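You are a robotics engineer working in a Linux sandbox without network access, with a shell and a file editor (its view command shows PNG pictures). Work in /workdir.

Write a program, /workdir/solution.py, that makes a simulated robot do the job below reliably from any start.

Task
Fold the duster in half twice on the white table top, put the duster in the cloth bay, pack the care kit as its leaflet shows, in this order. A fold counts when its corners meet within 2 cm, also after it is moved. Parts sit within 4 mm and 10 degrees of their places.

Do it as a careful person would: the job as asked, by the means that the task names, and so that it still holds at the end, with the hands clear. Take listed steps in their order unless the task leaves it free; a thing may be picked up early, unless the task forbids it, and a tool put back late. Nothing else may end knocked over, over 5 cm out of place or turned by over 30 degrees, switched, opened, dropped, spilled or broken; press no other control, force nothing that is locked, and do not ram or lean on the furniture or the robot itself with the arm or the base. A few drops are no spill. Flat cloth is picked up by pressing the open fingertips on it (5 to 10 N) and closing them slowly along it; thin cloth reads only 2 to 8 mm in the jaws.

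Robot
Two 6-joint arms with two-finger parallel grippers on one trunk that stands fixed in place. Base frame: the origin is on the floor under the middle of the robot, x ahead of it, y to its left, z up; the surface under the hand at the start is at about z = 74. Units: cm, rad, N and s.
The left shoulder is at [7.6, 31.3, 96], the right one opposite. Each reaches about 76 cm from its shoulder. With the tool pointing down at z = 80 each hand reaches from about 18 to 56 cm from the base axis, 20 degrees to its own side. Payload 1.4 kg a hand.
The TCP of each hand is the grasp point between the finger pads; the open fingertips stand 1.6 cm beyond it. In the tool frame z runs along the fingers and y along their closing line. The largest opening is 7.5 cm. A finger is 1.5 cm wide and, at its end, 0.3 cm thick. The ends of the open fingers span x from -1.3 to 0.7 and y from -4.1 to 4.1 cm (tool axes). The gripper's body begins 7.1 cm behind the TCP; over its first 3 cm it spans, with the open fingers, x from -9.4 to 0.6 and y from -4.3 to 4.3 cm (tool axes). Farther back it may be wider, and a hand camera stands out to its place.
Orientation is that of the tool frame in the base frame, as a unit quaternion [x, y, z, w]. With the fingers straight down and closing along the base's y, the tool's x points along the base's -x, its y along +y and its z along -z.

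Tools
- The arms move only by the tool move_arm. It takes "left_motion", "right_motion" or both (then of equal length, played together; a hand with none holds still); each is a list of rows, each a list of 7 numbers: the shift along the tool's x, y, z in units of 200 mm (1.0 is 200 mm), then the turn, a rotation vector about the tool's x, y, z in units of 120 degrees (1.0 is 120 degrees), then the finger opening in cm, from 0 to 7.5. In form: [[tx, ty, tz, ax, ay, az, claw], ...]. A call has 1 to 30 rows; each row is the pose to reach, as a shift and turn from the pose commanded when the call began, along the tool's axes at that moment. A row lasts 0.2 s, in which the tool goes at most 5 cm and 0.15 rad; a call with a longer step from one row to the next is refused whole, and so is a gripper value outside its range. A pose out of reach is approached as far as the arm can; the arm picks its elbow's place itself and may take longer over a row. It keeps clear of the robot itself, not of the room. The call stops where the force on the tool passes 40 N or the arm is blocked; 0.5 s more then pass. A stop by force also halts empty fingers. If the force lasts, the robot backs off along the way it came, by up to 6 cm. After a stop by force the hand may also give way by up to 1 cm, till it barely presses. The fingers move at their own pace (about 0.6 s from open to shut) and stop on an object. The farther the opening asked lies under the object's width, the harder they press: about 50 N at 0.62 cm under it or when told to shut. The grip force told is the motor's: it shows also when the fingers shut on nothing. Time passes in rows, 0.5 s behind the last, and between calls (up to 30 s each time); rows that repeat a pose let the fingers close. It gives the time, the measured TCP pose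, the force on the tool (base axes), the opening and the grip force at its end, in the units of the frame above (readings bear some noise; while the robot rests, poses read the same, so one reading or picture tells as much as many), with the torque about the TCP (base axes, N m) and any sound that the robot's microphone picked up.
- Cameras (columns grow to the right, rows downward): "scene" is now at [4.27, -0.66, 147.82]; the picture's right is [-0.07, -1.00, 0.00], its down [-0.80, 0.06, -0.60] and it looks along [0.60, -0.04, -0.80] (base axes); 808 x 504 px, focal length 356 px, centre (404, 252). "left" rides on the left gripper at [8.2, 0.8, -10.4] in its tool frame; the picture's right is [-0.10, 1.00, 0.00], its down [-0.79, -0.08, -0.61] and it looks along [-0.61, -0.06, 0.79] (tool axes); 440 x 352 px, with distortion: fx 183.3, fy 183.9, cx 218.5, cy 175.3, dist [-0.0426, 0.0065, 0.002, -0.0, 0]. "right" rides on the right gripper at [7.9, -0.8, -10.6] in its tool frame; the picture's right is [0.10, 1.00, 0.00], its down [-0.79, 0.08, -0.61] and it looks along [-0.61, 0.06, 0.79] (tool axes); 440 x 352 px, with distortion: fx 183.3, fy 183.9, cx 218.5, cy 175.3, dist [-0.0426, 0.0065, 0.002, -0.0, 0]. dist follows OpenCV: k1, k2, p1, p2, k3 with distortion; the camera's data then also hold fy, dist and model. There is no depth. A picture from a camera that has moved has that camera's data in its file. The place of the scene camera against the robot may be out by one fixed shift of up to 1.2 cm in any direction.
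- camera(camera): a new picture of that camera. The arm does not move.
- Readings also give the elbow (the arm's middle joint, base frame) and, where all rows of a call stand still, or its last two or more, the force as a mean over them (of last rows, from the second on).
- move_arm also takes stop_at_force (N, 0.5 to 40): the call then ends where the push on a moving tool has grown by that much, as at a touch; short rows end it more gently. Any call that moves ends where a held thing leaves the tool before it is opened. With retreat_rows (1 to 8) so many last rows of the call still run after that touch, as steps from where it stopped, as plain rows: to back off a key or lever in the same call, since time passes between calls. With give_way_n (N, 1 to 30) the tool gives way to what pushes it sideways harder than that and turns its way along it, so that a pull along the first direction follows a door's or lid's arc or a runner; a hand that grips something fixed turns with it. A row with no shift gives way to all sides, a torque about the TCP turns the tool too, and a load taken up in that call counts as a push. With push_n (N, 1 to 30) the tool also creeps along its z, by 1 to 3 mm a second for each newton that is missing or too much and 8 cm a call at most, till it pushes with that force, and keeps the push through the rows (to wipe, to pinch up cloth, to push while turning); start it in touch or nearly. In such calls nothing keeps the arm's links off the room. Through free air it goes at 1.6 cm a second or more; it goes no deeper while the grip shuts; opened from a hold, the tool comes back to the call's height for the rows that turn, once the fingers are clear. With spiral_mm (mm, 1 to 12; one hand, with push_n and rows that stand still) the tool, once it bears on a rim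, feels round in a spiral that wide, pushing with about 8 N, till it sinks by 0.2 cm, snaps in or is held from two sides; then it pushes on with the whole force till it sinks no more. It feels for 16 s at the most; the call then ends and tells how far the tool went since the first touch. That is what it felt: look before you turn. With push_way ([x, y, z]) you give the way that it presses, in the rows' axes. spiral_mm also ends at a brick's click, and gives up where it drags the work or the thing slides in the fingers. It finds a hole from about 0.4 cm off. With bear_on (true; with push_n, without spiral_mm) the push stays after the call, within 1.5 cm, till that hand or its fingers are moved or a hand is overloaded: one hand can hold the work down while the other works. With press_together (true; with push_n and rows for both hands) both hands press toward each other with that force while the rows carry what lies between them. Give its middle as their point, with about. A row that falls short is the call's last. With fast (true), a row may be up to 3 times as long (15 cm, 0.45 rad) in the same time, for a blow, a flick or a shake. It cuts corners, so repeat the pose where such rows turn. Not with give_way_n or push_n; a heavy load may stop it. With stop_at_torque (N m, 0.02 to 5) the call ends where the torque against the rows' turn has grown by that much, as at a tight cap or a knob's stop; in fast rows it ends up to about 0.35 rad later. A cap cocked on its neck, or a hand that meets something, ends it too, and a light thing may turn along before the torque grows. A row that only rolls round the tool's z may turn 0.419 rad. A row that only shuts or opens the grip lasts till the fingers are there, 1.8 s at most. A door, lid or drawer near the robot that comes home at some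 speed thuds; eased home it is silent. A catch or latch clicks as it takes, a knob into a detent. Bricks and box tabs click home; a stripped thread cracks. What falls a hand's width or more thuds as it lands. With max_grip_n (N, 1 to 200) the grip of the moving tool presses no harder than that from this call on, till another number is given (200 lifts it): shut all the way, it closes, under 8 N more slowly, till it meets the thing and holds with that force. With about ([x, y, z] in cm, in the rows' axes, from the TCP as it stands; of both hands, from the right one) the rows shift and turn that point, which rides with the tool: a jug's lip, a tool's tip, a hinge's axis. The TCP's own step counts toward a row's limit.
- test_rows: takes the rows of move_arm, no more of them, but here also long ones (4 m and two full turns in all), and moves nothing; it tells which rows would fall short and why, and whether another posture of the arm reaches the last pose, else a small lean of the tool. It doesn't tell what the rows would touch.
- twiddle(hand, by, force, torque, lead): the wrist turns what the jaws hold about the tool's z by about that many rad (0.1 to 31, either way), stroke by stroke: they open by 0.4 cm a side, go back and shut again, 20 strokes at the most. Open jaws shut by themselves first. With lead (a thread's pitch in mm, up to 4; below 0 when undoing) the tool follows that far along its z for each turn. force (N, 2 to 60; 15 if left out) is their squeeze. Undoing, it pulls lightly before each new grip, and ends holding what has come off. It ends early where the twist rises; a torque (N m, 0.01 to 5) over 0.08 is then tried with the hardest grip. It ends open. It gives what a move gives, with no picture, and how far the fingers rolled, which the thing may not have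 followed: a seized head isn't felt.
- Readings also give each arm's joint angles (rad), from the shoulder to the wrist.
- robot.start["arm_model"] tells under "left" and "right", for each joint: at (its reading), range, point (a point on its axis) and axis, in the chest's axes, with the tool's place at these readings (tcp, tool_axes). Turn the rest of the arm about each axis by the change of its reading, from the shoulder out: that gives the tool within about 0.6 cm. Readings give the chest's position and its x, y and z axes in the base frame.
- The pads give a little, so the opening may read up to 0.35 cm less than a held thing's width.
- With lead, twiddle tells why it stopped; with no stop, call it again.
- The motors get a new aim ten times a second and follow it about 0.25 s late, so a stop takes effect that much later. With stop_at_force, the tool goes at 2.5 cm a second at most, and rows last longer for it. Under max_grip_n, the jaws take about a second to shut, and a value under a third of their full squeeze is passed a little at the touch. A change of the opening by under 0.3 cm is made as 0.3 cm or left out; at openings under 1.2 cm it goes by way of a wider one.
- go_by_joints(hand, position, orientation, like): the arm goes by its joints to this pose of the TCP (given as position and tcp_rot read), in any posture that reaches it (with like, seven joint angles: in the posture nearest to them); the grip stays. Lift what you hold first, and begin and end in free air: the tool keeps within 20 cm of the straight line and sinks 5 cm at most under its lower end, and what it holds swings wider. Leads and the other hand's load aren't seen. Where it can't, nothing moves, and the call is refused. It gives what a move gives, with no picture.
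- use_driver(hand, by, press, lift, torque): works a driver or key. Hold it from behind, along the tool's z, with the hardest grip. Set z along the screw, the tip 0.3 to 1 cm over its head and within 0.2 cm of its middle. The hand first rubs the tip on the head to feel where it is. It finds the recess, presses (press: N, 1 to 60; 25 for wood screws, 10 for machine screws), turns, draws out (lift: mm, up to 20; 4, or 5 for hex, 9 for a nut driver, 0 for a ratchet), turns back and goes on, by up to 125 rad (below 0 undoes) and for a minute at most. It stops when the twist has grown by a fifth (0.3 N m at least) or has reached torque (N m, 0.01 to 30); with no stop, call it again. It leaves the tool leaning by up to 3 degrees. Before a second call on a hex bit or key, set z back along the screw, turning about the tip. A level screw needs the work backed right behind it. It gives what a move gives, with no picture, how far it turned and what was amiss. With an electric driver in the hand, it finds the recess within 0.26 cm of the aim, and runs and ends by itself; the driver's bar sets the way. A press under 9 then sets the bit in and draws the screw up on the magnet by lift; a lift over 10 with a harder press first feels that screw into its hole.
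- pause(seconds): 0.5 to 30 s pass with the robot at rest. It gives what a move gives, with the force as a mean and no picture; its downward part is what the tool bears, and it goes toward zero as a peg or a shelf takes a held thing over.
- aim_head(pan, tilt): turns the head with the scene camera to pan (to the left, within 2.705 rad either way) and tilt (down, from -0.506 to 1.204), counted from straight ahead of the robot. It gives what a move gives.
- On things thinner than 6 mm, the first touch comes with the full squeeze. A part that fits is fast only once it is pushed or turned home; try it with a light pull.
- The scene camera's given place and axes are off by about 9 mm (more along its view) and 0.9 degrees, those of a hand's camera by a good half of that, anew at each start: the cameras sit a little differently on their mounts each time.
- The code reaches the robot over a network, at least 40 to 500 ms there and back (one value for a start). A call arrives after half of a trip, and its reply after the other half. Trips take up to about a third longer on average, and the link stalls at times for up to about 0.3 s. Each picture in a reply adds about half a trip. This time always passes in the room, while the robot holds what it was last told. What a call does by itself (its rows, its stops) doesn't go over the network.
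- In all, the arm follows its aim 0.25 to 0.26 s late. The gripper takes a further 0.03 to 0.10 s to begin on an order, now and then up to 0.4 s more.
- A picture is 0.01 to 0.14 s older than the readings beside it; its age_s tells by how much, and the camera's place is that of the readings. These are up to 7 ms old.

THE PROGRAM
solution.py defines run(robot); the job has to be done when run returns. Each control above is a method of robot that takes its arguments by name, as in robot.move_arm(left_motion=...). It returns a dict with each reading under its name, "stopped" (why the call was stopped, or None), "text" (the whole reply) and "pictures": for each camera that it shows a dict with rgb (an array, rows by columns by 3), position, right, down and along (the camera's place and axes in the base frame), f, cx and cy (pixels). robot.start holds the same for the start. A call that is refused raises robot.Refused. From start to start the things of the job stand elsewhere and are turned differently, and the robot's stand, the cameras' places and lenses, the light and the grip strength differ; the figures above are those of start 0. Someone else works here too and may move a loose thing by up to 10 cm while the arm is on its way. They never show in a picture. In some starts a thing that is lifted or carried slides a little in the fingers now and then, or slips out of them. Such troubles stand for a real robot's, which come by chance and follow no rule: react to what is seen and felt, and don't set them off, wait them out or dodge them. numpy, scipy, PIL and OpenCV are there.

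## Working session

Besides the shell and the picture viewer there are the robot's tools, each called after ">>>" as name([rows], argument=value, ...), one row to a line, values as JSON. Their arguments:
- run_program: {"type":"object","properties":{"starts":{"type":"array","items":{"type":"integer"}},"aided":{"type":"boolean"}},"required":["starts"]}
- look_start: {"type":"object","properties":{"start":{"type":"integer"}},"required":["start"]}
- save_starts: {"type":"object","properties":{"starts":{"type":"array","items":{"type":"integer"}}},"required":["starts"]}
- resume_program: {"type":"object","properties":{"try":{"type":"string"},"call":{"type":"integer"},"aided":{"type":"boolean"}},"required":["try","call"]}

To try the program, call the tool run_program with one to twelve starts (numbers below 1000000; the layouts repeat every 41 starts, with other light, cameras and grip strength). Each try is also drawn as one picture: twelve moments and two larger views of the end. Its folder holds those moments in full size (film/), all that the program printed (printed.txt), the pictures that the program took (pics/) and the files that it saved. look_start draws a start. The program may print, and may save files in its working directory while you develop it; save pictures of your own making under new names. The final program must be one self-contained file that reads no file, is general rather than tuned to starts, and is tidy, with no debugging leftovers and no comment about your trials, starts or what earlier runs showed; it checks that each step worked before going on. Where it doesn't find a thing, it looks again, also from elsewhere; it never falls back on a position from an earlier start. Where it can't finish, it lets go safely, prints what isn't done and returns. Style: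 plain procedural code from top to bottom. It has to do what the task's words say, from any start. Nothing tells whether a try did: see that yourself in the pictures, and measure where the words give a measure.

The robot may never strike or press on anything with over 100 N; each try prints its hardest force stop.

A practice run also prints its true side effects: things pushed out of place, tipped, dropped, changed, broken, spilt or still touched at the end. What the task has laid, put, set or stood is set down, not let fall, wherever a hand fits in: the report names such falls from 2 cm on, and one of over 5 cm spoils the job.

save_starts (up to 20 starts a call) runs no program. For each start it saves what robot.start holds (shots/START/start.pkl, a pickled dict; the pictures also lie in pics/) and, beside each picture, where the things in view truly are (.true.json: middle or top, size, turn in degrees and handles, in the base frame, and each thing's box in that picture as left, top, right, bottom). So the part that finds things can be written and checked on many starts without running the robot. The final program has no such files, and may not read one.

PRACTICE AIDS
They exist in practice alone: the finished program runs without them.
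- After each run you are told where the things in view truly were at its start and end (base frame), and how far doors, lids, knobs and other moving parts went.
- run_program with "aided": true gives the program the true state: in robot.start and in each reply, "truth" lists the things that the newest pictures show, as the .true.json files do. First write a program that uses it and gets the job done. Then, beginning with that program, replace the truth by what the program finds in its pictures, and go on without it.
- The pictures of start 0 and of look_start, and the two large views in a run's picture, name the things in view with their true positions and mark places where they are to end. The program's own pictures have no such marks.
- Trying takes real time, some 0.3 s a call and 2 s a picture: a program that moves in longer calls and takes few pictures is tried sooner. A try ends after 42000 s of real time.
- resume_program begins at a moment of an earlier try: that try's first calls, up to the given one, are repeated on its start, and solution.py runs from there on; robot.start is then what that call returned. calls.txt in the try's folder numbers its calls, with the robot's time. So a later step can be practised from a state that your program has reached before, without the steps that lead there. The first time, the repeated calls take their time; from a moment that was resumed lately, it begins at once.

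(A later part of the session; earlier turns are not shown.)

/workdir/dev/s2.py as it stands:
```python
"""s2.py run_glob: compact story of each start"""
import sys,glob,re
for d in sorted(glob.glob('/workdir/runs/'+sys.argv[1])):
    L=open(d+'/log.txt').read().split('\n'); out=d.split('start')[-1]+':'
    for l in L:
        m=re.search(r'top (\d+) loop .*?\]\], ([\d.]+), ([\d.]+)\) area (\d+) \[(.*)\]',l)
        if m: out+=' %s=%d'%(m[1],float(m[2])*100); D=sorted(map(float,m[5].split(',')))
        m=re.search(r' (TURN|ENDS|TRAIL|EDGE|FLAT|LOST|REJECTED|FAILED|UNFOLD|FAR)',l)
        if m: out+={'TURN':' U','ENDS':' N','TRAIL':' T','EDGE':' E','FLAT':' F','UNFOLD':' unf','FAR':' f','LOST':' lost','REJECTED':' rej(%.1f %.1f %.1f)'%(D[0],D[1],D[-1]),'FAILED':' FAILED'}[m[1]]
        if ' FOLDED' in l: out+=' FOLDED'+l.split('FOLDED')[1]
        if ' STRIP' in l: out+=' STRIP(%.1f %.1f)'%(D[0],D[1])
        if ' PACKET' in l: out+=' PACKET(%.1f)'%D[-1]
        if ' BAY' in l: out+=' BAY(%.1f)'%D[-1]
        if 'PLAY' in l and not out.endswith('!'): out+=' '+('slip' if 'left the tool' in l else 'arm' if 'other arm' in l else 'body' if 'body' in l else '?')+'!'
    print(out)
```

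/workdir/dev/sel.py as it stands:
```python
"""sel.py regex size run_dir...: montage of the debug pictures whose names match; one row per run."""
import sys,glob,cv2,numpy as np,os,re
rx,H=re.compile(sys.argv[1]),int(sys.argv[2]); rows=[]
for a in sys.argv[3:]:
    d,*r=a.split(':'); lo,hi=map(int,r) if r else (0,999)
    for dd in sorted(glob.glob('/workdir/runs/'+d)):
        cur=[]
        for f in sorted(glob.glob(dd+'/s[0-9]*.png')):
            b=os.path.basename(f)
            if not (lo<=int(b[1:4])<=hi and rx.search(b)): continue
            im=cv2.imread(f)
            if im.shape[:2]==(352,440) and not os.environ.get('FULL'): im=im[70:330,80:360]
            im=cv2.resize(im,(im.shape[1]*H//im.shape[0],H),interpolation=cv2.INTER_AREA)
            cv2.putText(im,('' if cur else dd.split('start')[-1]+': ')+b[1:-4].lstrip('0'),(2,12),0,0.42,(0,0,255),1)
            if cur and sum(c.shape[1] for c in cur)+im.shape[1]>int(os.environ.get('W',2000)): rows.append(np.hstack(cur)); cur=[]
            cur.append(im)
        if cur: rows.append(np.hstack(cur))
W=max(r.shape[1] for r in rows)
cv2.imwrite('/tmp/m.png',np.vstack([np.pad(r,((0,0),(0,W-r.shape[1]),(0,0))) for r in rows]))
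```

>>> run_program(starts=[0,3,5,8,10,11,18,21,22,24,25,26], aided=true)

```text
start 0: the program ran to its end; ended at 863 s after 428 calls; force stops 0; side effects: none; picture: runs/080_start0/film.png
truly, at the start (base frame, cm): duster middle [44.5, -1.4, 76.1], its own corners [[39.5, -3.5, 74.1], [48.4, -9.6, 74.1], [40.3, -5.3, 78.1], [39.2, 10.0, 74.1]], 23% lying open; white table top top [56.0, -2.0, 74.0], turned -90.0 degrees; cloth bay top [49.5, -34.5, 74.4], turned -90.0 degrees; worktop oil bottle middle [46.2, 33.6, 79.6], turned 90.0 degrees; green beeswax tin middle [58.2, 34.9, 76.3], turned -35.0 degrees; touch up pot middle [26.5, 37.8, 76.9], turned 155.0 degrees; cork block middle [39.4, 33.2, 77.7], turned 136.0 degrees; brown filler stick middle [29.1, 11.7, 77.0], turned -33.0 degrees; white filler stick middle [59.6, 14.7, 77.0], turned 73.0 degrees; black filler stick middle [40.8, 16.8, 77.0], turned -26.0 degrees; yellow filler stick middle [50.0, 24.0, 77.0], turned 122.0 degrees; care kit caddy middle [43.1, -34.5, 75.7], turned -90.0 degrees; folded shorts middle [41.0, 78.8, 76.4], turned -89.0 degrees; folded shorts middle [40.4, 78.0, 74.8], turned -91.0 degrees
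truly, at the end (base frame, cm): duster middle [47.2, -32.9, 74.9], its own corners [[43.0, -25.8, 75.8], [44.0, -27.8, 74.7], [41.4, -24.0, 75.6], [42.2, -26.5, 75.8]], 27% lying open; white table top top [56.0, -2.0, 74.0], turned -90.0 degrees; cloth bay top [49.5, -34.5, 74.4], turned -90.0 degrees; worktop oil bottle middle [46.2, 33.6, 79.6], turned 90.0 degrees; green beeswax tin middle [58.2, 34.9, 76.3], turned -35.0 degrees; touch up pot middle [26.5, 37.8, 76.9], turned 155.0 degrees; cork block middle [39.4, 33.2, 77.7], turned 136.0 degrees; brown filler stick middle [33.8, 42.3, 77.0], turned 25.0 degrees; white filler stick middle [35.3, 50.0, 77.0], turned 125.0 degrees; black filler stick middle [41.7, 44.5, 77.0], turned 22.0 degrees; yellow filler stick middle [27.6, 48.4, 77.0], turned 130.0 degrees; care kit caddy middle [43.2, -34.5, 75.7], turned -90.0 degrees; folded shorts middle [41.0, 78.8, 76.4], turned -89.0 degrees; folded shorts middle [40.4, 78.0, 74.8], turned -91.0 degrees

start 3: the program ran to its end; ended at 847 s after 429 calls; force stops 0; side effects: none; picture: runs/080_start3/film.png
truly, at the start (base frame, cm): duster middle [41.4, -12.6, 76.3], its own corners [[35.3, -12.5, 74.1], [38.0, -22.5, 74.1], [36.0, -12.8, 78.3], [43.4, -1.0, 74.1]], 23% lying open; white table top top [51.0, -12.0, 74.0], turned -90.0 degrees; cloth bay top [44.5, -44.5, 74.4], turned -90.0 degrees; worktop oil bottle middle [43.5, 22.1, 79.6], turned 58.0 degrees; green beeswax tin middle [58.4, 14.6, 76.3], turned -46.0 degrees; touch up pot middle [21.3, 33.6, 76.9], turned 46.0 degrees; cork block middle [27.5, 25.6, 77.7], turned -114.0 degrees; brown filler stick middle [71.5, 26.5, 77.0], turned 82.0 degrees; white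 filler stick middle [46.7, 13.8, 77.0], turned -99.0 degrees; black filler stick middle [62.8, 26.2, 77.0], turned 148.0 degrees; yellow filler stick middle [29.0, 3.0, 77.0], turned -102.0 degrees; folded shorts middle [36.0, 68.8, 76.4], turned -89.0 degrees; folded shorts middle [35.4, 67.9, 74.8], turned -91.0 degrees; care kit caddy middle [38.1, -44.5, 75.7], turned -90.0 degrees
truly, at the end (base frame, cm): duster middle [45.3, -4.7, 74.4], its own corners [[51.3, 11.2, 75.6], [54.4, -15.1, 75.1], [37.9, -20.4, 74.1], [34.0, 8.7, 74.1]], 69% lying open; white table top top [51.0, -12.0, 74.0], turned -90.0 degrees; green beeswax tin middle [48.2, 26.1, 76.3], turned -35.0 degrees; touch up pot middle [21.3, 33.6, 76.9], turned 46.0 degrees; cork block middle [27.5, 25.6, 77.7], turned -114.0 degrees; white filler stick middle [38.9, 28.0, 77.0], turned -92.0 degrees; black filler stick middle [62.8, 26.2, 77.0], turned 148.0 degrees; care kit leaflet middle [71.0, -40.4, 87.3], turned -97.0 degrees; care kit caddy middle [38.1, -44.5, 75.7], turned -90.0 degrees

start 5: the program ran to its end; ended at 849 s after 456 calls; force stops 0; side effects: none; picture: runs/080_start5/film.png
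truly, at the start (base frame, cm): duster middle [45.0, -14.4, 76.0], its own corners [[39.8, -17.1, 74.1], [48.6, -24.8, 74.1], [41.0, -18.5, 78.3], [42.2, -1.1, 74.1]], 21% lying open; white table top top [56.0, -12.0, 74.0], turned -90.0 degrees; cloth bay top [49.5, -44.5, 74.4], turned -90.0 degrees; worktop oil bottle middle [34.1, 28.6, 79.6], turned 174.0 degrees; green beeswax tin middle [67.2, 16.9, 76.3], turned 47.0 degrees; touch up pot middle [44.4, 13.7, 76.9], turned -108.0 degrees; cork block middle [65.6, 33.7, 77.7], turned 153.0 degrees; brown filler stick middle [40.1, 34.7, 77.0], turned 42.0 degrees; white filler stick middle [31.9, 22.8, 77.0], turned -10.0 degrees; black filler stick middle [41.8, 21.8, 77.0], turned 137.0 degrees; yellow filler stick middle [38.3, 16.8, 77.0], turned 135.0 degrees; folded shorts middle [41.0, 68.8, 76.4], turned -89.0 degrees; folded shorts middle [40.4, 67.9, 74.8], turned -91.0 degrees; care kit caddy middle [43.1, -44.5, 75.7], turned -90.0 degrees
truly, at the end (base frame, cm): duster middle [38.3, -14.9, 76.1], its own corners [[36.9, -3.7, 74.2], [31.9, -9.4, 74.1], [41.3, -9.9, 74.1], [47.2, -18.7, 74.3]], 23% lying open; white table top top [56.0, -12.0, 74.0], turned -90.0 degrees; cloth bay top [49.5, -44.5, 74.4], turned -90.0 degrees; worktop oil bottle middle [34.1, 28.6, 79.6], turned 174.0 degrees; green beeswax tin middle [67.2, 16.9, 76.3], turned 47.0 degrees; touch up pot middle [47.8, 40.2, 76.9], turned -71.0 degrees; cork block middle [65.6, 33.7, 77.7], turned 153.0 degrees; brown filler stick middle [40.1, 34.7, 77.0], turned 42.0 degrees; white filler stick middle [31.9, 22.8, 77.0], turned -10.0 degrees; black filler stick middle [41.8, 22.0, 77.0], turned 136.0 degrees; yellow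 filler stick middle [31.7, 38.2, 77.0], turned -162.0 degrees; care kit caddy middle [43.1, -44.5, 75.7], turned -90.0 degrees; folded shorts middle [41.0, 68.8, 76.4], turned -89.0 degrees; folded shorts middle [40.4, 67.9, 74.8], turned -91.0 degrees; care kit leaflet middle [77.2, -34.1, 87.3], turned -85.0 degrees

start 8: the program ran to its end; ended at 877 s after 467 calls; force stops 0; side effects: none; picture: runs/080_start8/film.png
truly, at the start (base frame, cm): duster middle [49.2, -6.9, 76.0], its own corners [[43.6, -7.7, 74.1], [49.0, -16.7, 74.1], [43.5, -7.3, 77.0], [49.8, 6.1, 76.7]], 24% lying open; white table top top [61.0, -12.0, 74.0], turned -90.0 degrees; cloth bay top [54.5, -44.5, 74.4], turned -90.0 degrees; worktop oil bottle middle [38.6, 16.2, 79.6], turned -123.0 degrees; green beeswax tin middle [58.3, 25.1, 76.3], turned 49.0 degrees; touch up pot middle [33.4, 23.2, 76.9], turned -145.0 degrees; cork block middle [40.4, 6.5, 77.7], turned -30.0 degrees; brown filler stick middle [63.8, 35.4, 77.0], turned 155.0 degrees; white filler stick middle [55.9, 15.3, 77.0], turned -65.0 degrees; black filler stick middle [48.6, 5.5, 77.0], turned 94.0 degrees; yellow filler stick middle [29.7, 16.7, 77.0], turned -40.0 degrees; care kit caddy middle [48.1, -44.5, 75.7], turned -90.0 degrees; folded shorts middle [46.0, 68.8, 76.4], turned -89.0 degrees; folded shorts middle [45.4, 67.9, 74.8], turned -91.0 degrees
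truly, at the end (base frame, cm): duster middle [46.4, -2.1, 74.3], its own corners [[55.7, 11.5, 74.4], [53.2, -16.6, 75.5], [31.5, -14.6, 74.1], [37.4, 11.6, 74.1]], 80% lying open; white table top top [61.0, -12.0, 74.0], turned -90.0 degrees; cloth bay top [54.5, -44.5, 74.4], turned -90.0 degrees; worktop oil bottle middle [36.1, 37.4, 79.6], turned -86.0 degrees; green beeswax tin middle [58.3, 25.1, 76.3], turned 49.0 degrees; touch up pot middle [33.4, 23.2, 76.9], turned -145.0 degrees; cork block middle [48.1, 39.4, 77.7], turned 12.0 degrees; brown filler stick middle [63.8, 35.4, 77.0], turned 155.0 degrees; white filler stick middle [36.3, 29.4, 77.0], turned -92.0 degrees; black filler stick middle [50.2, 31.6, 77.0], turned 92.0 degrees; yellow filler stick middle [42.2, 29.3, 77.0], turned -2.0 degrees; care kit caddy middle [48.1, -44.5, 75.7], turned -90.0 degrees; folded shorts middle [46.0, 68.8, 76.4], turned -89.0 degrees; folded shorts middle [45.4, 67.9, 74.8], turned -91.0 degrees

start 10: the program ran to its end; ended at 1201 s after 615 calls; force stops 0; side effects: none; picture: runs/080_start10/film.png
truly, at the start (base frame, cm): duster middle [39.9, -7.0, 76.3], its own corners [[34.7, -8.7, 74.1], [41.4, -16.6, 75.3], [36.0, -10.6, 79.5], [35.4, 5.1, 74.1]], 21% lying open; white table top top [46.0, -7.0, 74.0], turned -90.0 degrees; cloth bay top [39.5, -39.5, 74.4], turned -90.0 degrees; worktop oil bottle middle [27.1, 5.6, 79.6], turned 21.0 degrees; green beeswax tin middle [48.8, 10.0, 76.3], turned -19.0 degrees; touch up pot middle [46.0, 39.6, 76.9], turned -38.0 degrees; cork block middle [46.6, 29.1, 77.7], turned -125.0 degrees; brown filler stick middle [41.7, 12.6, 77.0], turned -108.0 degrees; white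 filler stick middle [26.1, 14.0, 77.0], turned -1.0 degrees; black filler stick middle [27.5, 44.1, 77.0], turned 13.0 degrees; yellow filler stick middle [32.0, 14.4, 77.0], turned -100.0 degrees; care kit caddy middle [33.1, -39.5, 75.7], turned -90.0 degrees; care kit leaflet middle [65.0, -37.2, 87.3], turned -89.0 degrees
truly, at the end (base frame, cm):

start 11: the program ran to its end; ended at 884 s after 464 calls; force stops 0; side effects: none; picture: runs/080_start11/film.png
truly, at the start (base frame, cm): duster middle [52.4, -10.5, 76.5], its own corners [[47.9, -13.5, 74.1], [56.0, -19.0, 74.1], [47.2, -16.3, 78.2], [48.5, 1.3, 74.1]], 22% lying open; white table top top [56.0, -12.0, 74.0], turned -90.0 degrees; cloth bay top [49.5, -44.5, 74.4], turned -90.0 degrees; worktop oil bottle middle [30.3, 18.4, 79.6], turned 161.0 degrees; green beeswax tin middle [56.3, 16.6, 76.3], turned 119.0 degrees; touch up pot middle [37.6, 0.8, 76.9], turned 123.0 degrees; cork block middle [27.1, 9.8, 77.7], turned 121.0 degrees; brown filler stick middle [44.5, 14.9, 77.0], turned -80.0 degrees; white filler stick middle [51.9, 28.7, 77.0], turned 129.0 degrees; black filler stick middle [38.8, 24.9, 77.0], turned -58.0 degrees; yellow filler stick middle [68.0, 16.4, 77.0], turned -164.0 degrees; care kit caddy middle [43.1, -44.5, 75.7], turned -90.0 degrees; folded shorts middle [41.0, 68.8, 76.4], turned -89.0 degrees; folded shorts middle [40.4, 67.9, 74.8], turned -91.0 degrees
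truly, at the end (base frame, cm): duster middle [46.4, -8.0, 74.9], its own corners [[30.1, -11.3, 74.7], [45.3, 8.8, 76.3], [53.0, -2.9, 74.1], [47.8, -16.9, 74.1]], 54% lying open; white table top top [56.0, -12.0, 74.0], turned -90.0 degrees; cloth bay top [49.5, -44.5, 74.4], turned -90.0 degrees; worktop oil bottle middle [33.9, 36.0, 79.6], turned -159.0 degrees; green beeswax tin middle [45.5, 26.0, 76.3], turned 128.0 degrees; touch up pot middle [55.5, 40.0, 76.9], turned 179.0 degrees; cork block middle [46.0, 36.1, 77.7], turned -171.0 degrees; white filler stick middle [51.9, 28.7, 77.0], turned 129.0 degrees; yellow filler stick middle [68.0, 16.4, 77.0], turned -164.0 degrees; care kit caddy middle [43.1, -44.5, 75.7], turned -90.0 degrees; care kit leaflet middle [75.3, -36.4, 87.3], turned -90.0 degrees

start 18: the program ran to its end; ended at 844 s after 413 calls; force stops 0; side effects: none; picture: runs/080_start18/film.png
truly, at the start (base frame, cm): duster middle [52.9, -1.7, 75.9], its own corners [[47.8, -1.3, 74.1], [49.8, -13.3, 74.1], [47.7, -2.7, 77.8], [57.2, 10.9, 74.1]], 24% lying open; white table top top [66.0, -2.0, 74.0], turned -90.0 degrees; cloth bay top [59.5, -34.5, 74.4], turned -90.0 degrees; worktop oil bottle middle [62.3, 35.2, 79.6], turned -18.0 degrees; green beeswax tin middle [54.7, 47.6, 76.3], turned 117.0 degrees; touch up pot middle [51.6, 31.0, 76.9], turned 11.0 degrees; cork block middle [47.0, 11.4, 77.7], turned 31.0 degrees; brown filler stick middle [35.4, 23.2, 77.0], turned 173.0 degrees; white filler stick middle [41.9, 48.9, 77.0], turned 143.0 degrees; black filler stick middle [41.9, 19.4, 77.0], turned -96.0 degrees; yellow filler stick middle [56.0, 25.9, 77.0], turned 152.0 degrees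; care kit caddy middle [53.1, -34.5, 75.7], turned -90.0 degrees
truly, at the end (base frame, cm): duster middle [53.7, 1.6, 74.6], its own corners [[63.1, 12.6, 74.7], [57.1, -12.9, 74.1], [35.9, -7.3, 74.2], [49.8, 12.3, 75.9]], 62% lying open; white table top top [66.0, -2.0, 74.0], turned -90.0 degrees; worktop oil bottle middle [62.3, 35.2, 79.6], turned -18.0 degrees; green beeswax tin middle [54.7, 47.6, 76.3], turned 117.0 degrees; cork block middle [42.7, 27.0, 75.3], turned 69.0 degrees; white filler stick middle [41.9, 48.9, 77.0], turned 143.0 degrees; black filler stick middle [36.4, 32.1, 74.9], turned -136.0 degrees; yellow filler stick middle [56.0, 25.9, 77.0], turned 152.0 degrees; care kit caddy middle [53.1, -34.5, 75.7], turned -90.0 degrees; care kit leaflet middle [85.7, -28.8, 87.3], turned -83.0 degrees

start 21: the program ran to its end; ended at 1079 s after 498 calls; force stops 0; side effects: none; picture: runs/080_start21/film.png
truly, at the start (base frame, cm): duster middle [49.1, -17.2, 76.3], its own corners [[45.2, -20.5, 74.1], [53.9, -25.7, 74.1], [45.2, -21.4, 78.3], [41.5, -6.6, 74.1]], 22% lying open; white table top top [56.0, -17.0, 74.0], turned -90.0 degrees; cloth bay top [49.5, -49.5, 74.4], turned -90.0 degrees; worktop oil bottle middle [71.4, 22.9, 79.6], turned 135.0 degrees; green beeswax tin middle [40.9, 23.1, 76.3], turned 171.0 degrees; touch up pot middle [25.3, 14.3, 76.9], turned -159.0 degrees; cork block middle [42.9, 14.0, 77.7], turned 141.0 degrees; brown filler stick middle [51.7, -2.6, 77.0], turned 117.0 degrees; white filler stick middle [28.0, 3.3, 77.0], turned -165.0 degrees; black filler stick middle [53.1, 10.6, 77.0], turned 133.0 degrees; yellow filler stick middle [47.5, 21.4, 77.0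], turned -62.0 degrees; folded shorts middle [41.0, 63.8, 76.4], turned -89.0 degrees; folded shorts middle [40.4, 62.9, 74.8], turned -91.0 degrees; care kit caddy middle [43.1, -49.5, 75.7], turned -90.0 degrees
truly, at the end (base frame, cm): duster middle [46.0, -6.8, 74.8], its own corners [[34.6, -6.5, 74.1], [45.4, -21.9, 74.3], [36.2, -9.3, 74.1], [49.8, 13.0, 75.0]], 43% lying open; white table top top [56.0, -17.0, 74.0], turned -90.0 degrees; worktop oil bottle middle [71.4, 22.9, 79.6], turned 135.0 degrees; green beeswax tin middle [43.5, 31.5, 76.3], turned -142.0 degrees; touch up pot middle [33.6, 35.6, 76.9], turned -109.0 degrees; cork block middle [35.8, 25.6, 77.7], turned 172.0 degrees; brown filler stick middle [49.4, 23.5, 77.0], turned 171.0 degrees; white filler stick middle [27.7, 29.6, 77.0], turned -91.0 degrees; black filler stick middle [53.6, 35.5, 77.0], turned -174.0 degrees; yellow filler stick middle [27.7, 35.5, 77.0], turned -76.0 degrees; care kit caddy middle [43.1, -49.5, 75.7], turned -90.0 degrees; care kit leaflet middle [77.7, -44.3, 87.3], turned -87.0 degrees

start 22: the program ran to its end; ended at 926 s after 484 calls; force stops 0; side effects: none; picture: runs/080_start22/film.png
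truly, at the start (base frame, cm): duster middle [48.8, -9.8, 76.4], its own corners [[44.4, -7.8, 74.9], [46.9, -21.5, 75.1], [45.6, -10.7, 80.6], [50.1, 3.1, 76.5]], 22% lying open; white table top top [56.0, -7.0, 74.0], turned -90.0 degrees; cloth bay top [49.5, -39.5, 74.4], turned -90.0 degrees; worktop oil bottle middle [30.3, 25.2, 79.6], turned 85.0 degrees; green beeswax tin middle [41.5, 39.2, 76.3], turned 171.0 degrees; touch up pot middle [37.7, 5.1, 76.9], turned -25.0 degrees; cork block middle [55.1, 32.4, 77.7], turned 25.0 degrees; brown filler stick middle [34.9, 37.5, 77.0], turned -121.0 degrees; white filler stick middle [62.1, 17.8, 77.0], turned -123.0 degrees; black filler stick middle [48.6, 20.5, 77.0], turned -83.0 degrees; yellow filler stick middle [29.5, 10.2, 77.0], turned -44.0 degrees; care kit caddy middle [43.1, -39.5, 75.7], turned -90.0 degrees; folded shorts middle [41.0, 73.8, 76.4], turned -89.0 degrees; folded shorts middle [40.4, 72.9, 74.8], turned -91.0 degrees
truly, at the end (base frame, cm): duster middle [50.7, -3.6, 74.9], its own corners [[42.2, -2.9, 74.1], [59.3, -12.2, 74.6], [42.4, -4.6, 75.3], [52.8, 13.7, 75.4]], 45% lying open; white table top top [56.0, -7.0, 74.0], turned -90.0 degrees; worktop oil bottle middle [30.0, 29.7, 79.6], turned 97.0 degrees; green beeswax tin middle [41.5, 39.2, 76.3], turned 171.0 degrees; touch up pot middle [40.1, 27.7, 76.9], turned 9.0 degrees; cork block middle [55.1, 32.4, 77.7], turned 25.0 degrees; white filler stick middle [49.7, 45.5, 77.0], turned -70.0 degrees; black filler stick middle [34.1, 45.8, 77.0], turned -60.0 degrees; yellow filler stick middle [28.1, 41.9, 77.0], turned 30.0 degrees; care kit leaflet middle [79.1, -31.1, 87.3], turned -88.0 degrees; care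 kit caddy middle [43.1, -39.5, 75.7], turned -90.0 degrees

start 24: the program ran to its end; ended at 862 s after 516 calls; force stops 0; side effects: none; picture: runs/080_start24/film.png
truly, at the start (base frame, cm): duster middle [36.5, -10.2, 76.4], its own corners [[31.6, -12.7, 74.1], [38.3, -21.2, 74.1], [33.6, -15.1, 79.5], [32.9, 0.3, 74.1]], 20% lying open; white table top top [51.0, -12.0, 74.0], turned -90.0 degrees; cloth bay top [44.5, -44.5, 74.4], turned -90.0 degrees; worktop oil bottle middle [44.5, 20.4, 79.6], turned 6.0 degrees; green beeswax tin middle [49.6, 7.0, 76.3], turned -119.0 degrees; touch up pot middle [37.0, 28.0, 76.9], turned -83.0 degrees; cork block middle [22.7, 2.2, 77.7], turned -76.0 degrees; brown filler stick middle [47.5, 30.7, 77.0], turned 147.0 degrees; white filler stick middle [23.8, 19.3, 77.0], turned 6.0 degrees; black filler stick middle [35.8, 34.7, 77.0], turned 30.0 degrees; yellow filler stick middle [37.8, 16.8, 77.0], turned -83.0 degrees; care kit caddy middle [38.1, -44.5, 75.7], turned -90.0 degrees
truly, at the end (base frame, cm): duster middle [38.6, 8.7, 74.7], its own corners [[36.2, -12.4, 75.1], [27.5, 9.5, 75.0], [48.9, 26.6, 74.2], [29.8, 12.4, 75.4]], 48% lying open; white table top top [51.0, -12.0, 74.0], turned -90.0 degrees; cloth bay top [44.5, -44.5, 74.4], turned -90.0 degrees; worktop oil bottle middle [28.7, 40.2, 79.6], turned 44.0 degrees; green beeswax tin middle [56.4, 36.1, 76.3], turned -85.0 degrees; touch up pot middle [37.0, 28.0, 76.9], turned -83.0 degrees; cork block middle [44.6, 40.1, 77.7], turned 15.0 degrees; brown filler stick middle [47.5, 30.7, 77.0], turned 147.0 degrees; white filler stick middle [29.1, 30.1, 77.0], turned 2.0 degrees; black filler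 stick middle [35.8, 34.7, 77.0], turned 30.0 degrees; yellow filler stick middle [36.7, 40.1, 77.0], turned -71.0 degrees

start 25: the program ran to its end; ended at 965 s after 556 calls; force stops 0; side effects: none; picture: runs/080_start25/film.png
truly, at the start (base frame, cm): duster middle [35.2, -14.2, 76.1], its own corners [[30.4, -15.0, 74.1], [36.5, -25.5, 74.1], [29.6, -18.3, 77.8], [36.3, -0.8, 74.1]], 21% lying open; white table top top [46.0, -12.0, 74.0], turned -90.0 degrees; cloth bay top [39.5, -44.5, 74.4], turned -90.0 degrees; worktop oil bottle middle [52.8, 19.7, 79.6], turned -173.0 degrees; green beeswax tin middle [26.4, 39.3, 76.3], turned -120.0 degrees; touch up pot middle [45.2, 0.2, 76.9], turned -157.0 degrees; cork block middle [45.6, 37.6, 77.7], turned 16.0 degrees; brown filler stick middle [45.3, 8.6, 77.0], turned -23.0 degrees; white filler stick middle [27.2, 16.6, 77.0], turned 10.0 degrees; black filler stick middle [37.8, 13.7, 77.0], turned 49.0 degrees; yellow filler stick middle [30.9, 7.6, 77.0], turned -148.0 degrees; care kit caddy middle [33.1, -44.5, 75.7], turned -90.0 degrees; folded shorts middle [31.0, 68.8, 76.4], turned -89.0 degrees; folded shorts middle [30.4, 67.9, 74.8], turned -91.0 degrees; care kit leaflet middle [63.9, -34.5, 87.3], turned -96.0 degrees; level middle [51.5, 75.0, 75.8], turned -84.0 degrees
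truly, at the end (base frame, cm): duster middle [42.9, -4.2, 74.3], its own corners [[27.6, 8.1, 75.5], [31.2, -19.9, 74.6], [55.2, -15.2, 77.3], [56.0, 10.8, 74.1]], 91% lying open; white table top top [46.0, -12.0, 74.0], turned -90.0 degrees; worktop oil bottle middle [35.3, 32.3, 79.6], turned -156.0 degrees; brown filler stick middle [31.7, 24.4, 77.0], turned -12.0 degrees; white filler stick middle [25.8, 28.3, 77.0], turned -4.0 degrees; care kit leaflet middle [64.3, -34.4, 87.3], turned -95.0 degrees; care kit caddy middle [35.6, -44.4, 75.7], turned -91.0 degrees

start 26: the program ran to its end; ended at 891 s after 498 calls; force stops 0; side effects: none; picture: runs/080_start26/film.png
truly, at the start (base frame, cm): duster middle [49.4, 10.2, 76.0], its own corners [[43.9, 7.5, 74.1], [52.4, 0.3, 74.1], [43.4, 7.7, 76.0], [44.7, 21.6, 74.1]], 25% lying open; white table top top [56.0, 3.0, 74.0], turned -90.0 degrees; cloth bay top [49.5, -29.5, 74.4], turned -90.0 degrees; worktop oil bottle middle [34.1, 15.7, 79.6], turned 97.0 degrees; green beeswax tin middle [49.6, 53.6, 76.3], turned -47.0 degrees; touch up pot middle [24.7, 23.9, 76.9], turned 68.0 degrees; cork block middle [62.8, 40.0, 77.7], turned -72.0 degrees; brown filler stick middle [31.3, 27.0, 77.0], turned -161.0 degrees; white filler stick middle [25.2, 17.9, 77.0], turned 112.0 degrees; black filler stick middle [66.8, 31.8, 77.0], turned 20.0 degrees; yellow filler stick middle [47.6, 32.0, 77.0], turned -106.0 degrees; care kit caddy middle [43.1, -29.5, 75.7], turned -90.0 degrees
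truly, at the end (base frame, cm): duster middle [48.6, 8.2, 74.7], its own corners [[30.8, 11.3, 75.2], [49.4, -10.3, 75.2], [51.2, 7.3, 74.1], [44.0, 16.6, 74.6]], 61% lying open; white table top top [56.0, 3.0, 74.0], turned -90.0 degrees; worktop oil bottle middle [33.7, 43.8, 79.6], turned 153.0 degrees; green beeswax tin middle [49.6, 53.6, 76.3], turned -47.0 degrees; touch up pot middle [33.6, 53.6, 76.9], turned 169.0 degrees; cork block middle [62.8, 40.0, 77.7], turned -72.0 degrees; brown filler stick middle [39.6, 35.6, 77.0], turned -171.0 degrees; white filler stick middle [41.9, 47.6, 77.0], turned -154.0 degrees; black filler stick middle [66.8, 31.8, 77.0], turned 20.0 degrees; yellow filler stick middle [47.6, 32.0, 77.0], turned -106.0 degrees; care kit caddy middle [43.1, -29.5, 75.7], turned -90.0 degrees
```

```bash
cd /workdir; python3 dev/s2.py '080*' | cut -c1-900
```

```text
0: 10=23 T slip! 13=39 N 15=33 T slip! 18=37 T 21=43 U arm! 24=78 E ?! 28=95 E f f f FOLDED (-0.6 -0.6 1.6) (-2.9 1.9 1.1) 46=51 49=52 STRIP(1.4 3.6) 61=27 PACKET(18.3) 67=27 BAY(4.7)
10: slip! T T T slip! U U arm! lost T T slip! N T slip!
11: 12=22 T 15=51 U 18=73 E 22=89 E f FOLDED (-0.7 0.6 1.1) (-0.6 1.0 1.7) 36=51 39=51 STRIP(1.4 2.0) 51=27 PACKET(2.3) 57=26 BAY(2.1) 60=26 T slip! 63=30 T 66=41 N 68=69 U
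18: slip! 8=24 T 11=44 U 14=54 N 16=98 E f FOLDED (4.1 0.2 1.4) (-4.8 -0.1 1.1) 30=46 rej(4.3 4.9 29.1) unf slip! 33=39 T 36=39 T 39=42 T 42=41 U 45=47 U slip! 48=67 N
21: 16=22 T 19=43 U slip! 22=71 E f FOLDED (-1.2 0.1 0.9) (0.1 1.0 1.5) 36=50 39=51 rej(1.7 1.8 29.0) U lost 42=51 U arm! lost 44=51 U arm! lost arm! 46=51 T 49=30 T 52=30 T 55=34 T
22: 12=22 T 15=23 T 18=50 U 21=51 N 23=40 T 26=61 U 29=72 E 33=85 U 36=59 N 38=80 U arm! lost 40=80 N 42=69 U 46=73 N
24: 12=20 T 15=36 T slip! 18=43 N 20=35 T 23=50 U 26=78 E 30=95 E f FOLDED (-0.7 -1.2 0.6) (0.3 0.6 0.1) 44=51 47=51 STRIP(0.7 1.5) 59=27 PACKET(3.1) 65=27 BAY(3.4) 68=27 T 71=42 U body!
25: 14=21 T 17=34 T 20=40 U 23=46 U 26=56 E 30=79 N 32=80 U body! 35=57 U slip! 38=60 E f f f FOLDED (-0.9 -3.2 1.1) (0.5 0.9 0.7) 56=49 rej(1.2 3.5 28.7) unf 59=70 N
26: 10=25 T 13=52 E 17=68 E 21=86 E f FOLDED (-0.2 -1.3 1.1) (0.0 0.3 1.5) 35=50 38=50 rej(1.4 1.6 29.7) U arm! lost 41=50 U arm! lost arm! 44=50 U arm! lost 47=50 U arm! lost arm! 50=50 T lost 53=30 T slip! 56=37 U 59=45 U 62=77 U 65=63 N slip! 67=79 U
3: 10=23 T 13=41 U arm! lost 15=41 U arm! lost 17=41 T 20=32 T 23=25 T 26=28 T slip! 29=26 T 32=42 U 35=74 E 39=75 N
5: 6=21 T slip! 9=44 U 12=61 U arm! 15=54 U slip! 18=60 U slip! 22=71 E 26=97 E f FOLDED (-2.0 -0.6 1.6) (-1.8 0.5 2.0) 40=50 43=50 STRIP(2.0 2.7) lost 46=50 STRIP(2.0 2.7) 58=28 PACKET(3.2) 64=26 BAY(2.8) 67=26 T 70=28 T slip!
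8: 12=25 T 15=44 N 17=53 U slip! 20=79 U 23=76 E 27=87 E 31=87 E f f FOLDED (-4.7 -0.6 0.3) (-4.0 0.3 3.3) 47=47 rej(4.7 5.1 27.9) unf slip! 50=36 T slip! 53=35 T slip! 56=40 N 58=80 U arm! lost 60=80 U arm! lost
```

```bash
cd /workdir; for d in runs/080*; do echo "== $d"; grep -E "   edge |FAR|tip-end|FOLDED|HALF|STRIP|is_strip| down \(" $d/log.txt | sed -E 's/\(\[\[.*\]\], ([0-9.]+), ([0-9.]+)\)/\1/' | cut -c1-150 | uniq; done 2>&1 | head -170; tail -5 runs/080_start10/log.txt | cut -c1-200
```

```text
== runs/080_start0
 585.5    edge 26.89 False 0.2 0.2
 634.5    edge 29.22 True 0.2 0.2
 646.7 FAR [-0.1 28.1] 28.1001779353797 0.51
 660.2 FAR [-0.2 28.2] 28.200709210940072 0.51
 673.6 FAR [ 0.4 28.3] 28.30282671395209 0.52
 677.8 down 0.49 [26.9, 2.8, 28.9, 2.6, 28.2, 27.8] 0.2 tip [39.96 11.75 75.53]
 677.8 [-0.45 -0.21 -0.87] tip-end [-2.52 12.74] 12.85
 677.8 down 0.49 [26.9, 2.8, 28.9, 2.6, 28.2, 27.8] 0.2 tip [ 39.7  -13.77  75.58]
 677.8 [-0.54  0.22 -0.81] tip-end [ -2.42 -12.78] 12.85
 682.1 FOLDED (-0.6 -0.6 1.6) (-2.9 1.9 1.1)
 699.6 is_strip 15.295353889465332 29.91425895690918 0.9465719951365938
 699.6 HALF (-0.6 -0.6 1.6) (-2.9 1.9 1.1)
 727.0 is_strip 14.888286590576172 30.098918914794922 0.9548335926162548
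 727.0 STRIP -0.05716288858578711 (-0.3 -0.5 1.3) (-2.7 2.1 1.1)
 768.4 down 0.27 [3.0, 4.5, 17.9, 14.8, 4.3, 13.3] 0.2 tip [41.22  4.77 75.31]
 768.4 [-0.45 -0.55 -0.7 ] tip-end [-2.76  6.21] 5.894143295288085
 768.4 down 0.27 [3.0, 4.5, 17.9, 14.8, 4.3, 13.3] 0.2 tip [40.74 -7.77 75.26]
 768.4 [-0.49  0.57 -0.66] tip-end [-3.07 -6.34] 5.894143295288085
== runs/080_start10
== runs/080_start11
 348.2    edge 26.82 False 0.18 0.21
 401.9    edge 28.99 True 0.21 0.21
 414.1 FAR [-0.2 28.6] 28.600699292150182 0.56
 418.2 down 0.49 [4.7, 26.4, 3.3, 28.8, 29.2, 26.5] 0.21 tip [40.04  9.83 75.71]
 418.2 [-0.52 -0.22 -0.83] tip-end [-2.27 12.65] 12.85
 418.2 down 0.49 [4.7, 26.4, 3.3, 28.8, 29.2, 26.5] 0.18 tip [ 39.98 -15.59  75.66]
 418.2 [-0.51  0.22 -0.83] tip-end [ -2.51 -12.77] 12.85
 422.4 FOLDED (-0.7 0.6 1.1) (-0.6 1.0 1.7)
 439.7 is_strip 15.0814208984375 30.135982513427734 0.9432426712325536
 439.7 HALF (-0.7 0.6 1.1) (-0.6 1.0 1.7)
 466.6 is_strip 15.035443305969238 30.278640747070312 0.9333397703115904
 466.6 STRIP -0.044302217365685514 (-0.6 0.7 1.0) (-0.5 1.2 1.6)
 508.4 down 0.25 [1.0, 1.9, 0.4, 2.9, 2.9, 1.9] 0.21 tip [40.69  3.56 75.74]
 508.4 [-0.43 -0.6  -0.67] tip-end [-2.27  6.04] 5.967721652984618
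 508.4 down 0.25 [1.0, 1.9, 0.4, 2.9, 2.9, 1.9] 0.36 tip [40.96 -8.07 75.42]
 508.4 [-0.49  0.53 -0.69] tip-end [-2.97 -5.57] 5.967721652984618
== runs/080_start18
 359.4    edge 28.78 True 0.2 0.2
 371.3 FAR [ 0.8 29.1] 29.110994486619656 0.48
 374.8 down 0.45 [3.5, 27.8, 2.1, 28.8, 28.6, 28.3] 0.2 tip [45.19 11.4  75.26]
 374.8 [-0.33 -0.21 -0.92] tip-end [-2.42 12.69] 12.85
 374.8 down 0.45 [3.5, 27.8, 2.1, 28.8, 28.6, 28.3] 0.2 tip [ 44.6  -14.16  75.22]
 374.8 [-0.39  0.22 -0.89] tip-end [ -2.31 -12.88] 12.85
 378.7 FOLDED (4.1 0.2 1.4) (-4.8 -0.1 1.1)
 394.4 is_strip 13.766945838928223 29.746965408325195 0.9340548347841365
== runs/080_start21
 527.1    edge 28.61 True 0.16 0.19
 540.5 FAR [ 0.6 28.4] 28.406337321097908 0.52
 545.5 down 0.48 [2.9, 28.4, 2.2, 27.4, 27.8, 28.2] 0.16 tip [40.38  9.22 75.43]
 545.5 [-0.46 -0.22 -0.86] tip-end [-1.99 12.58] 12.85
 545.5 down 0.48 [2.9, 28.4, 2.2, 27.4, 27.8, 28.2] 0.19 tip [ 39.43 -16.29  75.91]
 545.5 [-0.52  0.22 -0.83] tip-end [ -2.4  -12.94] 12.85
 550.6 FOLDED (-1.2 0.1 0.9) (0.1 1.0 1.5)
 570.5 is_strip 14.92749309539795 29.892810821533203 0.9484273494781044
 570.5 HALF (-1.2 0.2 0.9) (0.1 1.0 1.5)
 600.9 is_strip 14.6627836227417 31.228004455566406 0.9296043173313173
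== runs/080_start22
 586.3    edge 28.56 False 0.19 0.19
== runs/080_start24
 507.2    edge 27.90 False 0.15 0.18
 556.7    edge 29.33 True 0.18 0.21
 568.4 FAR [ 0.1 28.8] 28.800173610587834 0.51
 571.7 down 0.5 [28.9, 3.1, 26.1, 3.6, 28.3, 27.0] 0.18 tip [39.58  9.38 75.26]
 571.7 [-0.42 -0.22 -0.88] tip-end [-2.61 12.57] 12.85
 571.7 down 0.5 [28.9, 3.1, 26.1, 3.6, 28.3, 27.0] 0.21 tip [ 39.58 -15.99  75.32]
 571.7 [-0.57  0.22 -0.79] tip-end [ -2.53 -12.8 ] 12.85
 575.2 FOLDED (-0.7 -1.2 0.6) (0.3 0.6 0.1)
 590.2 is_strip 15.253716468811035 29.813465118408203 0.9419023230679262
 590.2 HALF (-0.7 -1.2 0.6) (0.3 0.6 0.1)
 615.2 is_strip 14.836730003356934 30.184036254882812 0.9499549401974505
 615.2 STRIP -0.07970188668140121 (-0.8 -1.2 0.6) (0.3 0.6 0.1)
 651.3 down 0.26 [10.2, 0.8, 2.8, 7.4, 9.7, 3.1] 0.18 tip [41.37  3.05 75.29]
 651.3 [-0.41 -0.58 -0.7 ] tip-end [-2.82  6.1 ] 5.868365001678466
 651.3 down 0.26 [10.3, 0.8, 2.8, 7.6, 9.9, 3.0] 0.24 tip [41.76 -9.17 74.87]
 651.3 [-0.5   0.55 -0.67] tip-end [-3.06 -6.13] 5.868365001678466
== runs/080_start25
 572.3    edge 27.31 False 0.17 0.2
 800.7    edge 28.24 True 0.17 0.18
 813.2 FAR [ 0.9 27.6] 27.61467001432391 0.52
 826.9 FAR [ 1.4 28.1] 28.13485382936972 0.53
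 840.3 FAR [ 1.1 28.7] 28.72107240337658 0.53
 844.5 down 0.49 [24.3, 3.2, 28.5, 5.1, 25.6, 27.7] 0.17 tip [40.39  9.34 75.75]
 844.5 [-0.45 -0.2  -0.87] tip-end [-2.36 13.01] 12.85
 844.5 down 0.49 [24.3, 3.2, 28.5, 5.1, 25.6, 27.7] 0.2 tip [ 39.19 -16.05  75.31]
 844.5 [-0.49  0.25 -0.84] tip-end [ -2.59 -12.41] 12.85
 849.0 FOLDED (-0.9 -3.2 1.1) (0.5 0.9 0.7)
 867.0 is_strip 15.01388931274414 29.753761291503906 0.8999505376301761
== runs/080_start26
 260.1    edge 29.40 False 0.25 0.24
 307.8    edge 28.18 False 0.21 0.18
 353.5    edge 28.98 True 0.19 0.19
 365.7 FAR [ 0.  28.7] 28.7 0.52
 369.5 down 0.48 [2.8, 29.3, 3.1, 26.0, 28.8, 26.6] 0.18 tip [40.5  18.07 75.21]
 369.5 [-0.5  -0.22 -0.83] tip-end [-2.5  12.68] 12.85
 369.5 down 0.48 [2.8, 29.2, 3.1, 26.0, 28.8, 26.6] 0.19 tip [40.59 -7.23 75.68]
 369.5 [-0.44  0.22 -0.87] tip-end [ -2.41 -12.62] 12.85
 373.4 FOLDED (-0.2 -1.3 1.1) (0.0 0.3 1.5)
 389.5 is_strip 14.77066421508789 30.368555068969727 0.9175001756605066
 389.5 HALF (-0.2 -1.3 1.1) (0.0 0.3 1.5)
 415.7 is_strip 14.72760009765625 30.85284996032715 0.925117734364336
== runs/080_start3
 784.0    edge 27.59 False 0.18 0.26
== runs/080_start5
 431.0    edge 28.22 False 0.17 0.18
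 483.2    edge 29.41 True 0.18 0.18
 495.4 FAR [ 0.6 29.5] 29.50610106401725 0.54
 499.4 down 0.47 [3.1, 28.6, 3.0, 26.5, 27.3, 28.1] 0.2 tip [39.77  8.67 75.34]
 499.4 [-0.46 -0.21 -0.86] tip-end [-2.29 12.57] 12.85
 499.4 down 0.47 [3.1, 28.6, 3.0, 26.5, 27.3, 28.1] 0.18 tip [ 38.9  -16.42  75.5 ]
 499.4 [-0.55  0.24 -0.8 ] tip-end [ -2.65 -12.53] 12.85
 503.4 FOLDED (-2.0 -0.6 1.6) (-1.8 0.5 2.0)
 520.4 is_strip 15.185651779174805 29.69045639038086 0.9104796003531526
 520.4 HALF (-2.0 -0.6 1.6) (-1.8 0.5 2.0)
 547.6 is_strip 14.368277549743652 30.240835189819336 0.9420041450565924
 547.6 STRIP 0.031429765818950184 (-0.6 -0.7 1.8) (-1.6 0.6 2.1)
 575.0 is_strip 14.373101234436035 30.240589141845703 0.9423956082383634
 575.0 STRIP 0.03078491881169043 (-0.6 -0.7 1.8) (-1.6 0.6 2.1)
 616.4 down 0.26 [1.2, 5.1, 1.5, 4.1, 4.8, 4.6] 0.2 tip [39.83  4.16 74.92]
 616.4 [-0.47 -0.58 -0.66] tip-end [-2.9   6.01] 5.636550617218017
 616.4 down 0.26 [1.2, 5.1, 1.5, 4.1, 4.8, 4.6] 0.24 tip [40.15 -7.6  75.13]
 616.4 [-0.49  0.58 -0.65] tip-end [-2.79 -5.75] 5.636550617218017
== runs/080_start8
 408.1    edge 27.60 False 0.18 0.18
 449.2    edge 28.84 False 0.18 0.18
 492.3    edge 28.41 True 0.18 0.2
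 504.0 FAR False 0.0 0.49
 516.2 FAR [ 3.1 28.8] 28.96635979891156 0.5
 519.5 down 0.46 [27.8, 3.2, 27.4, 2.5, 28.2, 27.2] 0.18 tip [39.4   8.11 75.31]
 519.5 [-0.49 -0.17 -0.86] tip-end [-2.54 12.81] 12.85
 519.5 down 0.46 [27.8, 3.2, 27.4, 2.5, 28.2, 27.2] 0.2 tip [ 36.6  -17.35  75.27]
 519.5 [-0.56  0.27 -0.78] tip-end [ -2.59 -12.81] 12.85
 523.1 FOLDED (-4.7 -0.6 0.3) (-4.0 0.3 3.3)
 538.1 is_strip 13.457840919494629 29.751066207885742 0.9167462090708195
1157.3    bear right 0.92 6.6 [-0.01 -0.06]
1159.0    bear right 0.36 7.0 [-0.05 -0.04]
1164.2    PLAY stopped in row 11 (right hand): the held thing left the tool; the commanded pose is now the measured one []
1167.9    pinch right [37.95 -4.72] down [-0.05 -0.04  0.1 ] got [-0.42  0.23  0.2 ] gap 0.28 None
1175.5 taut at 21.6 0.24 0.28 None
```

```bash
cd /workdir; W=1990 python3 dev/sel.py 'oneleft|oneright|_released|_down' 200 '080_start0:1:46' '080_start11:1:36' '080_start18' '080_start21' '080_start24:1:44' '080_start25' '080_start26' '080_start5:1:40' '080_start8'
```

```text
(no output)
```

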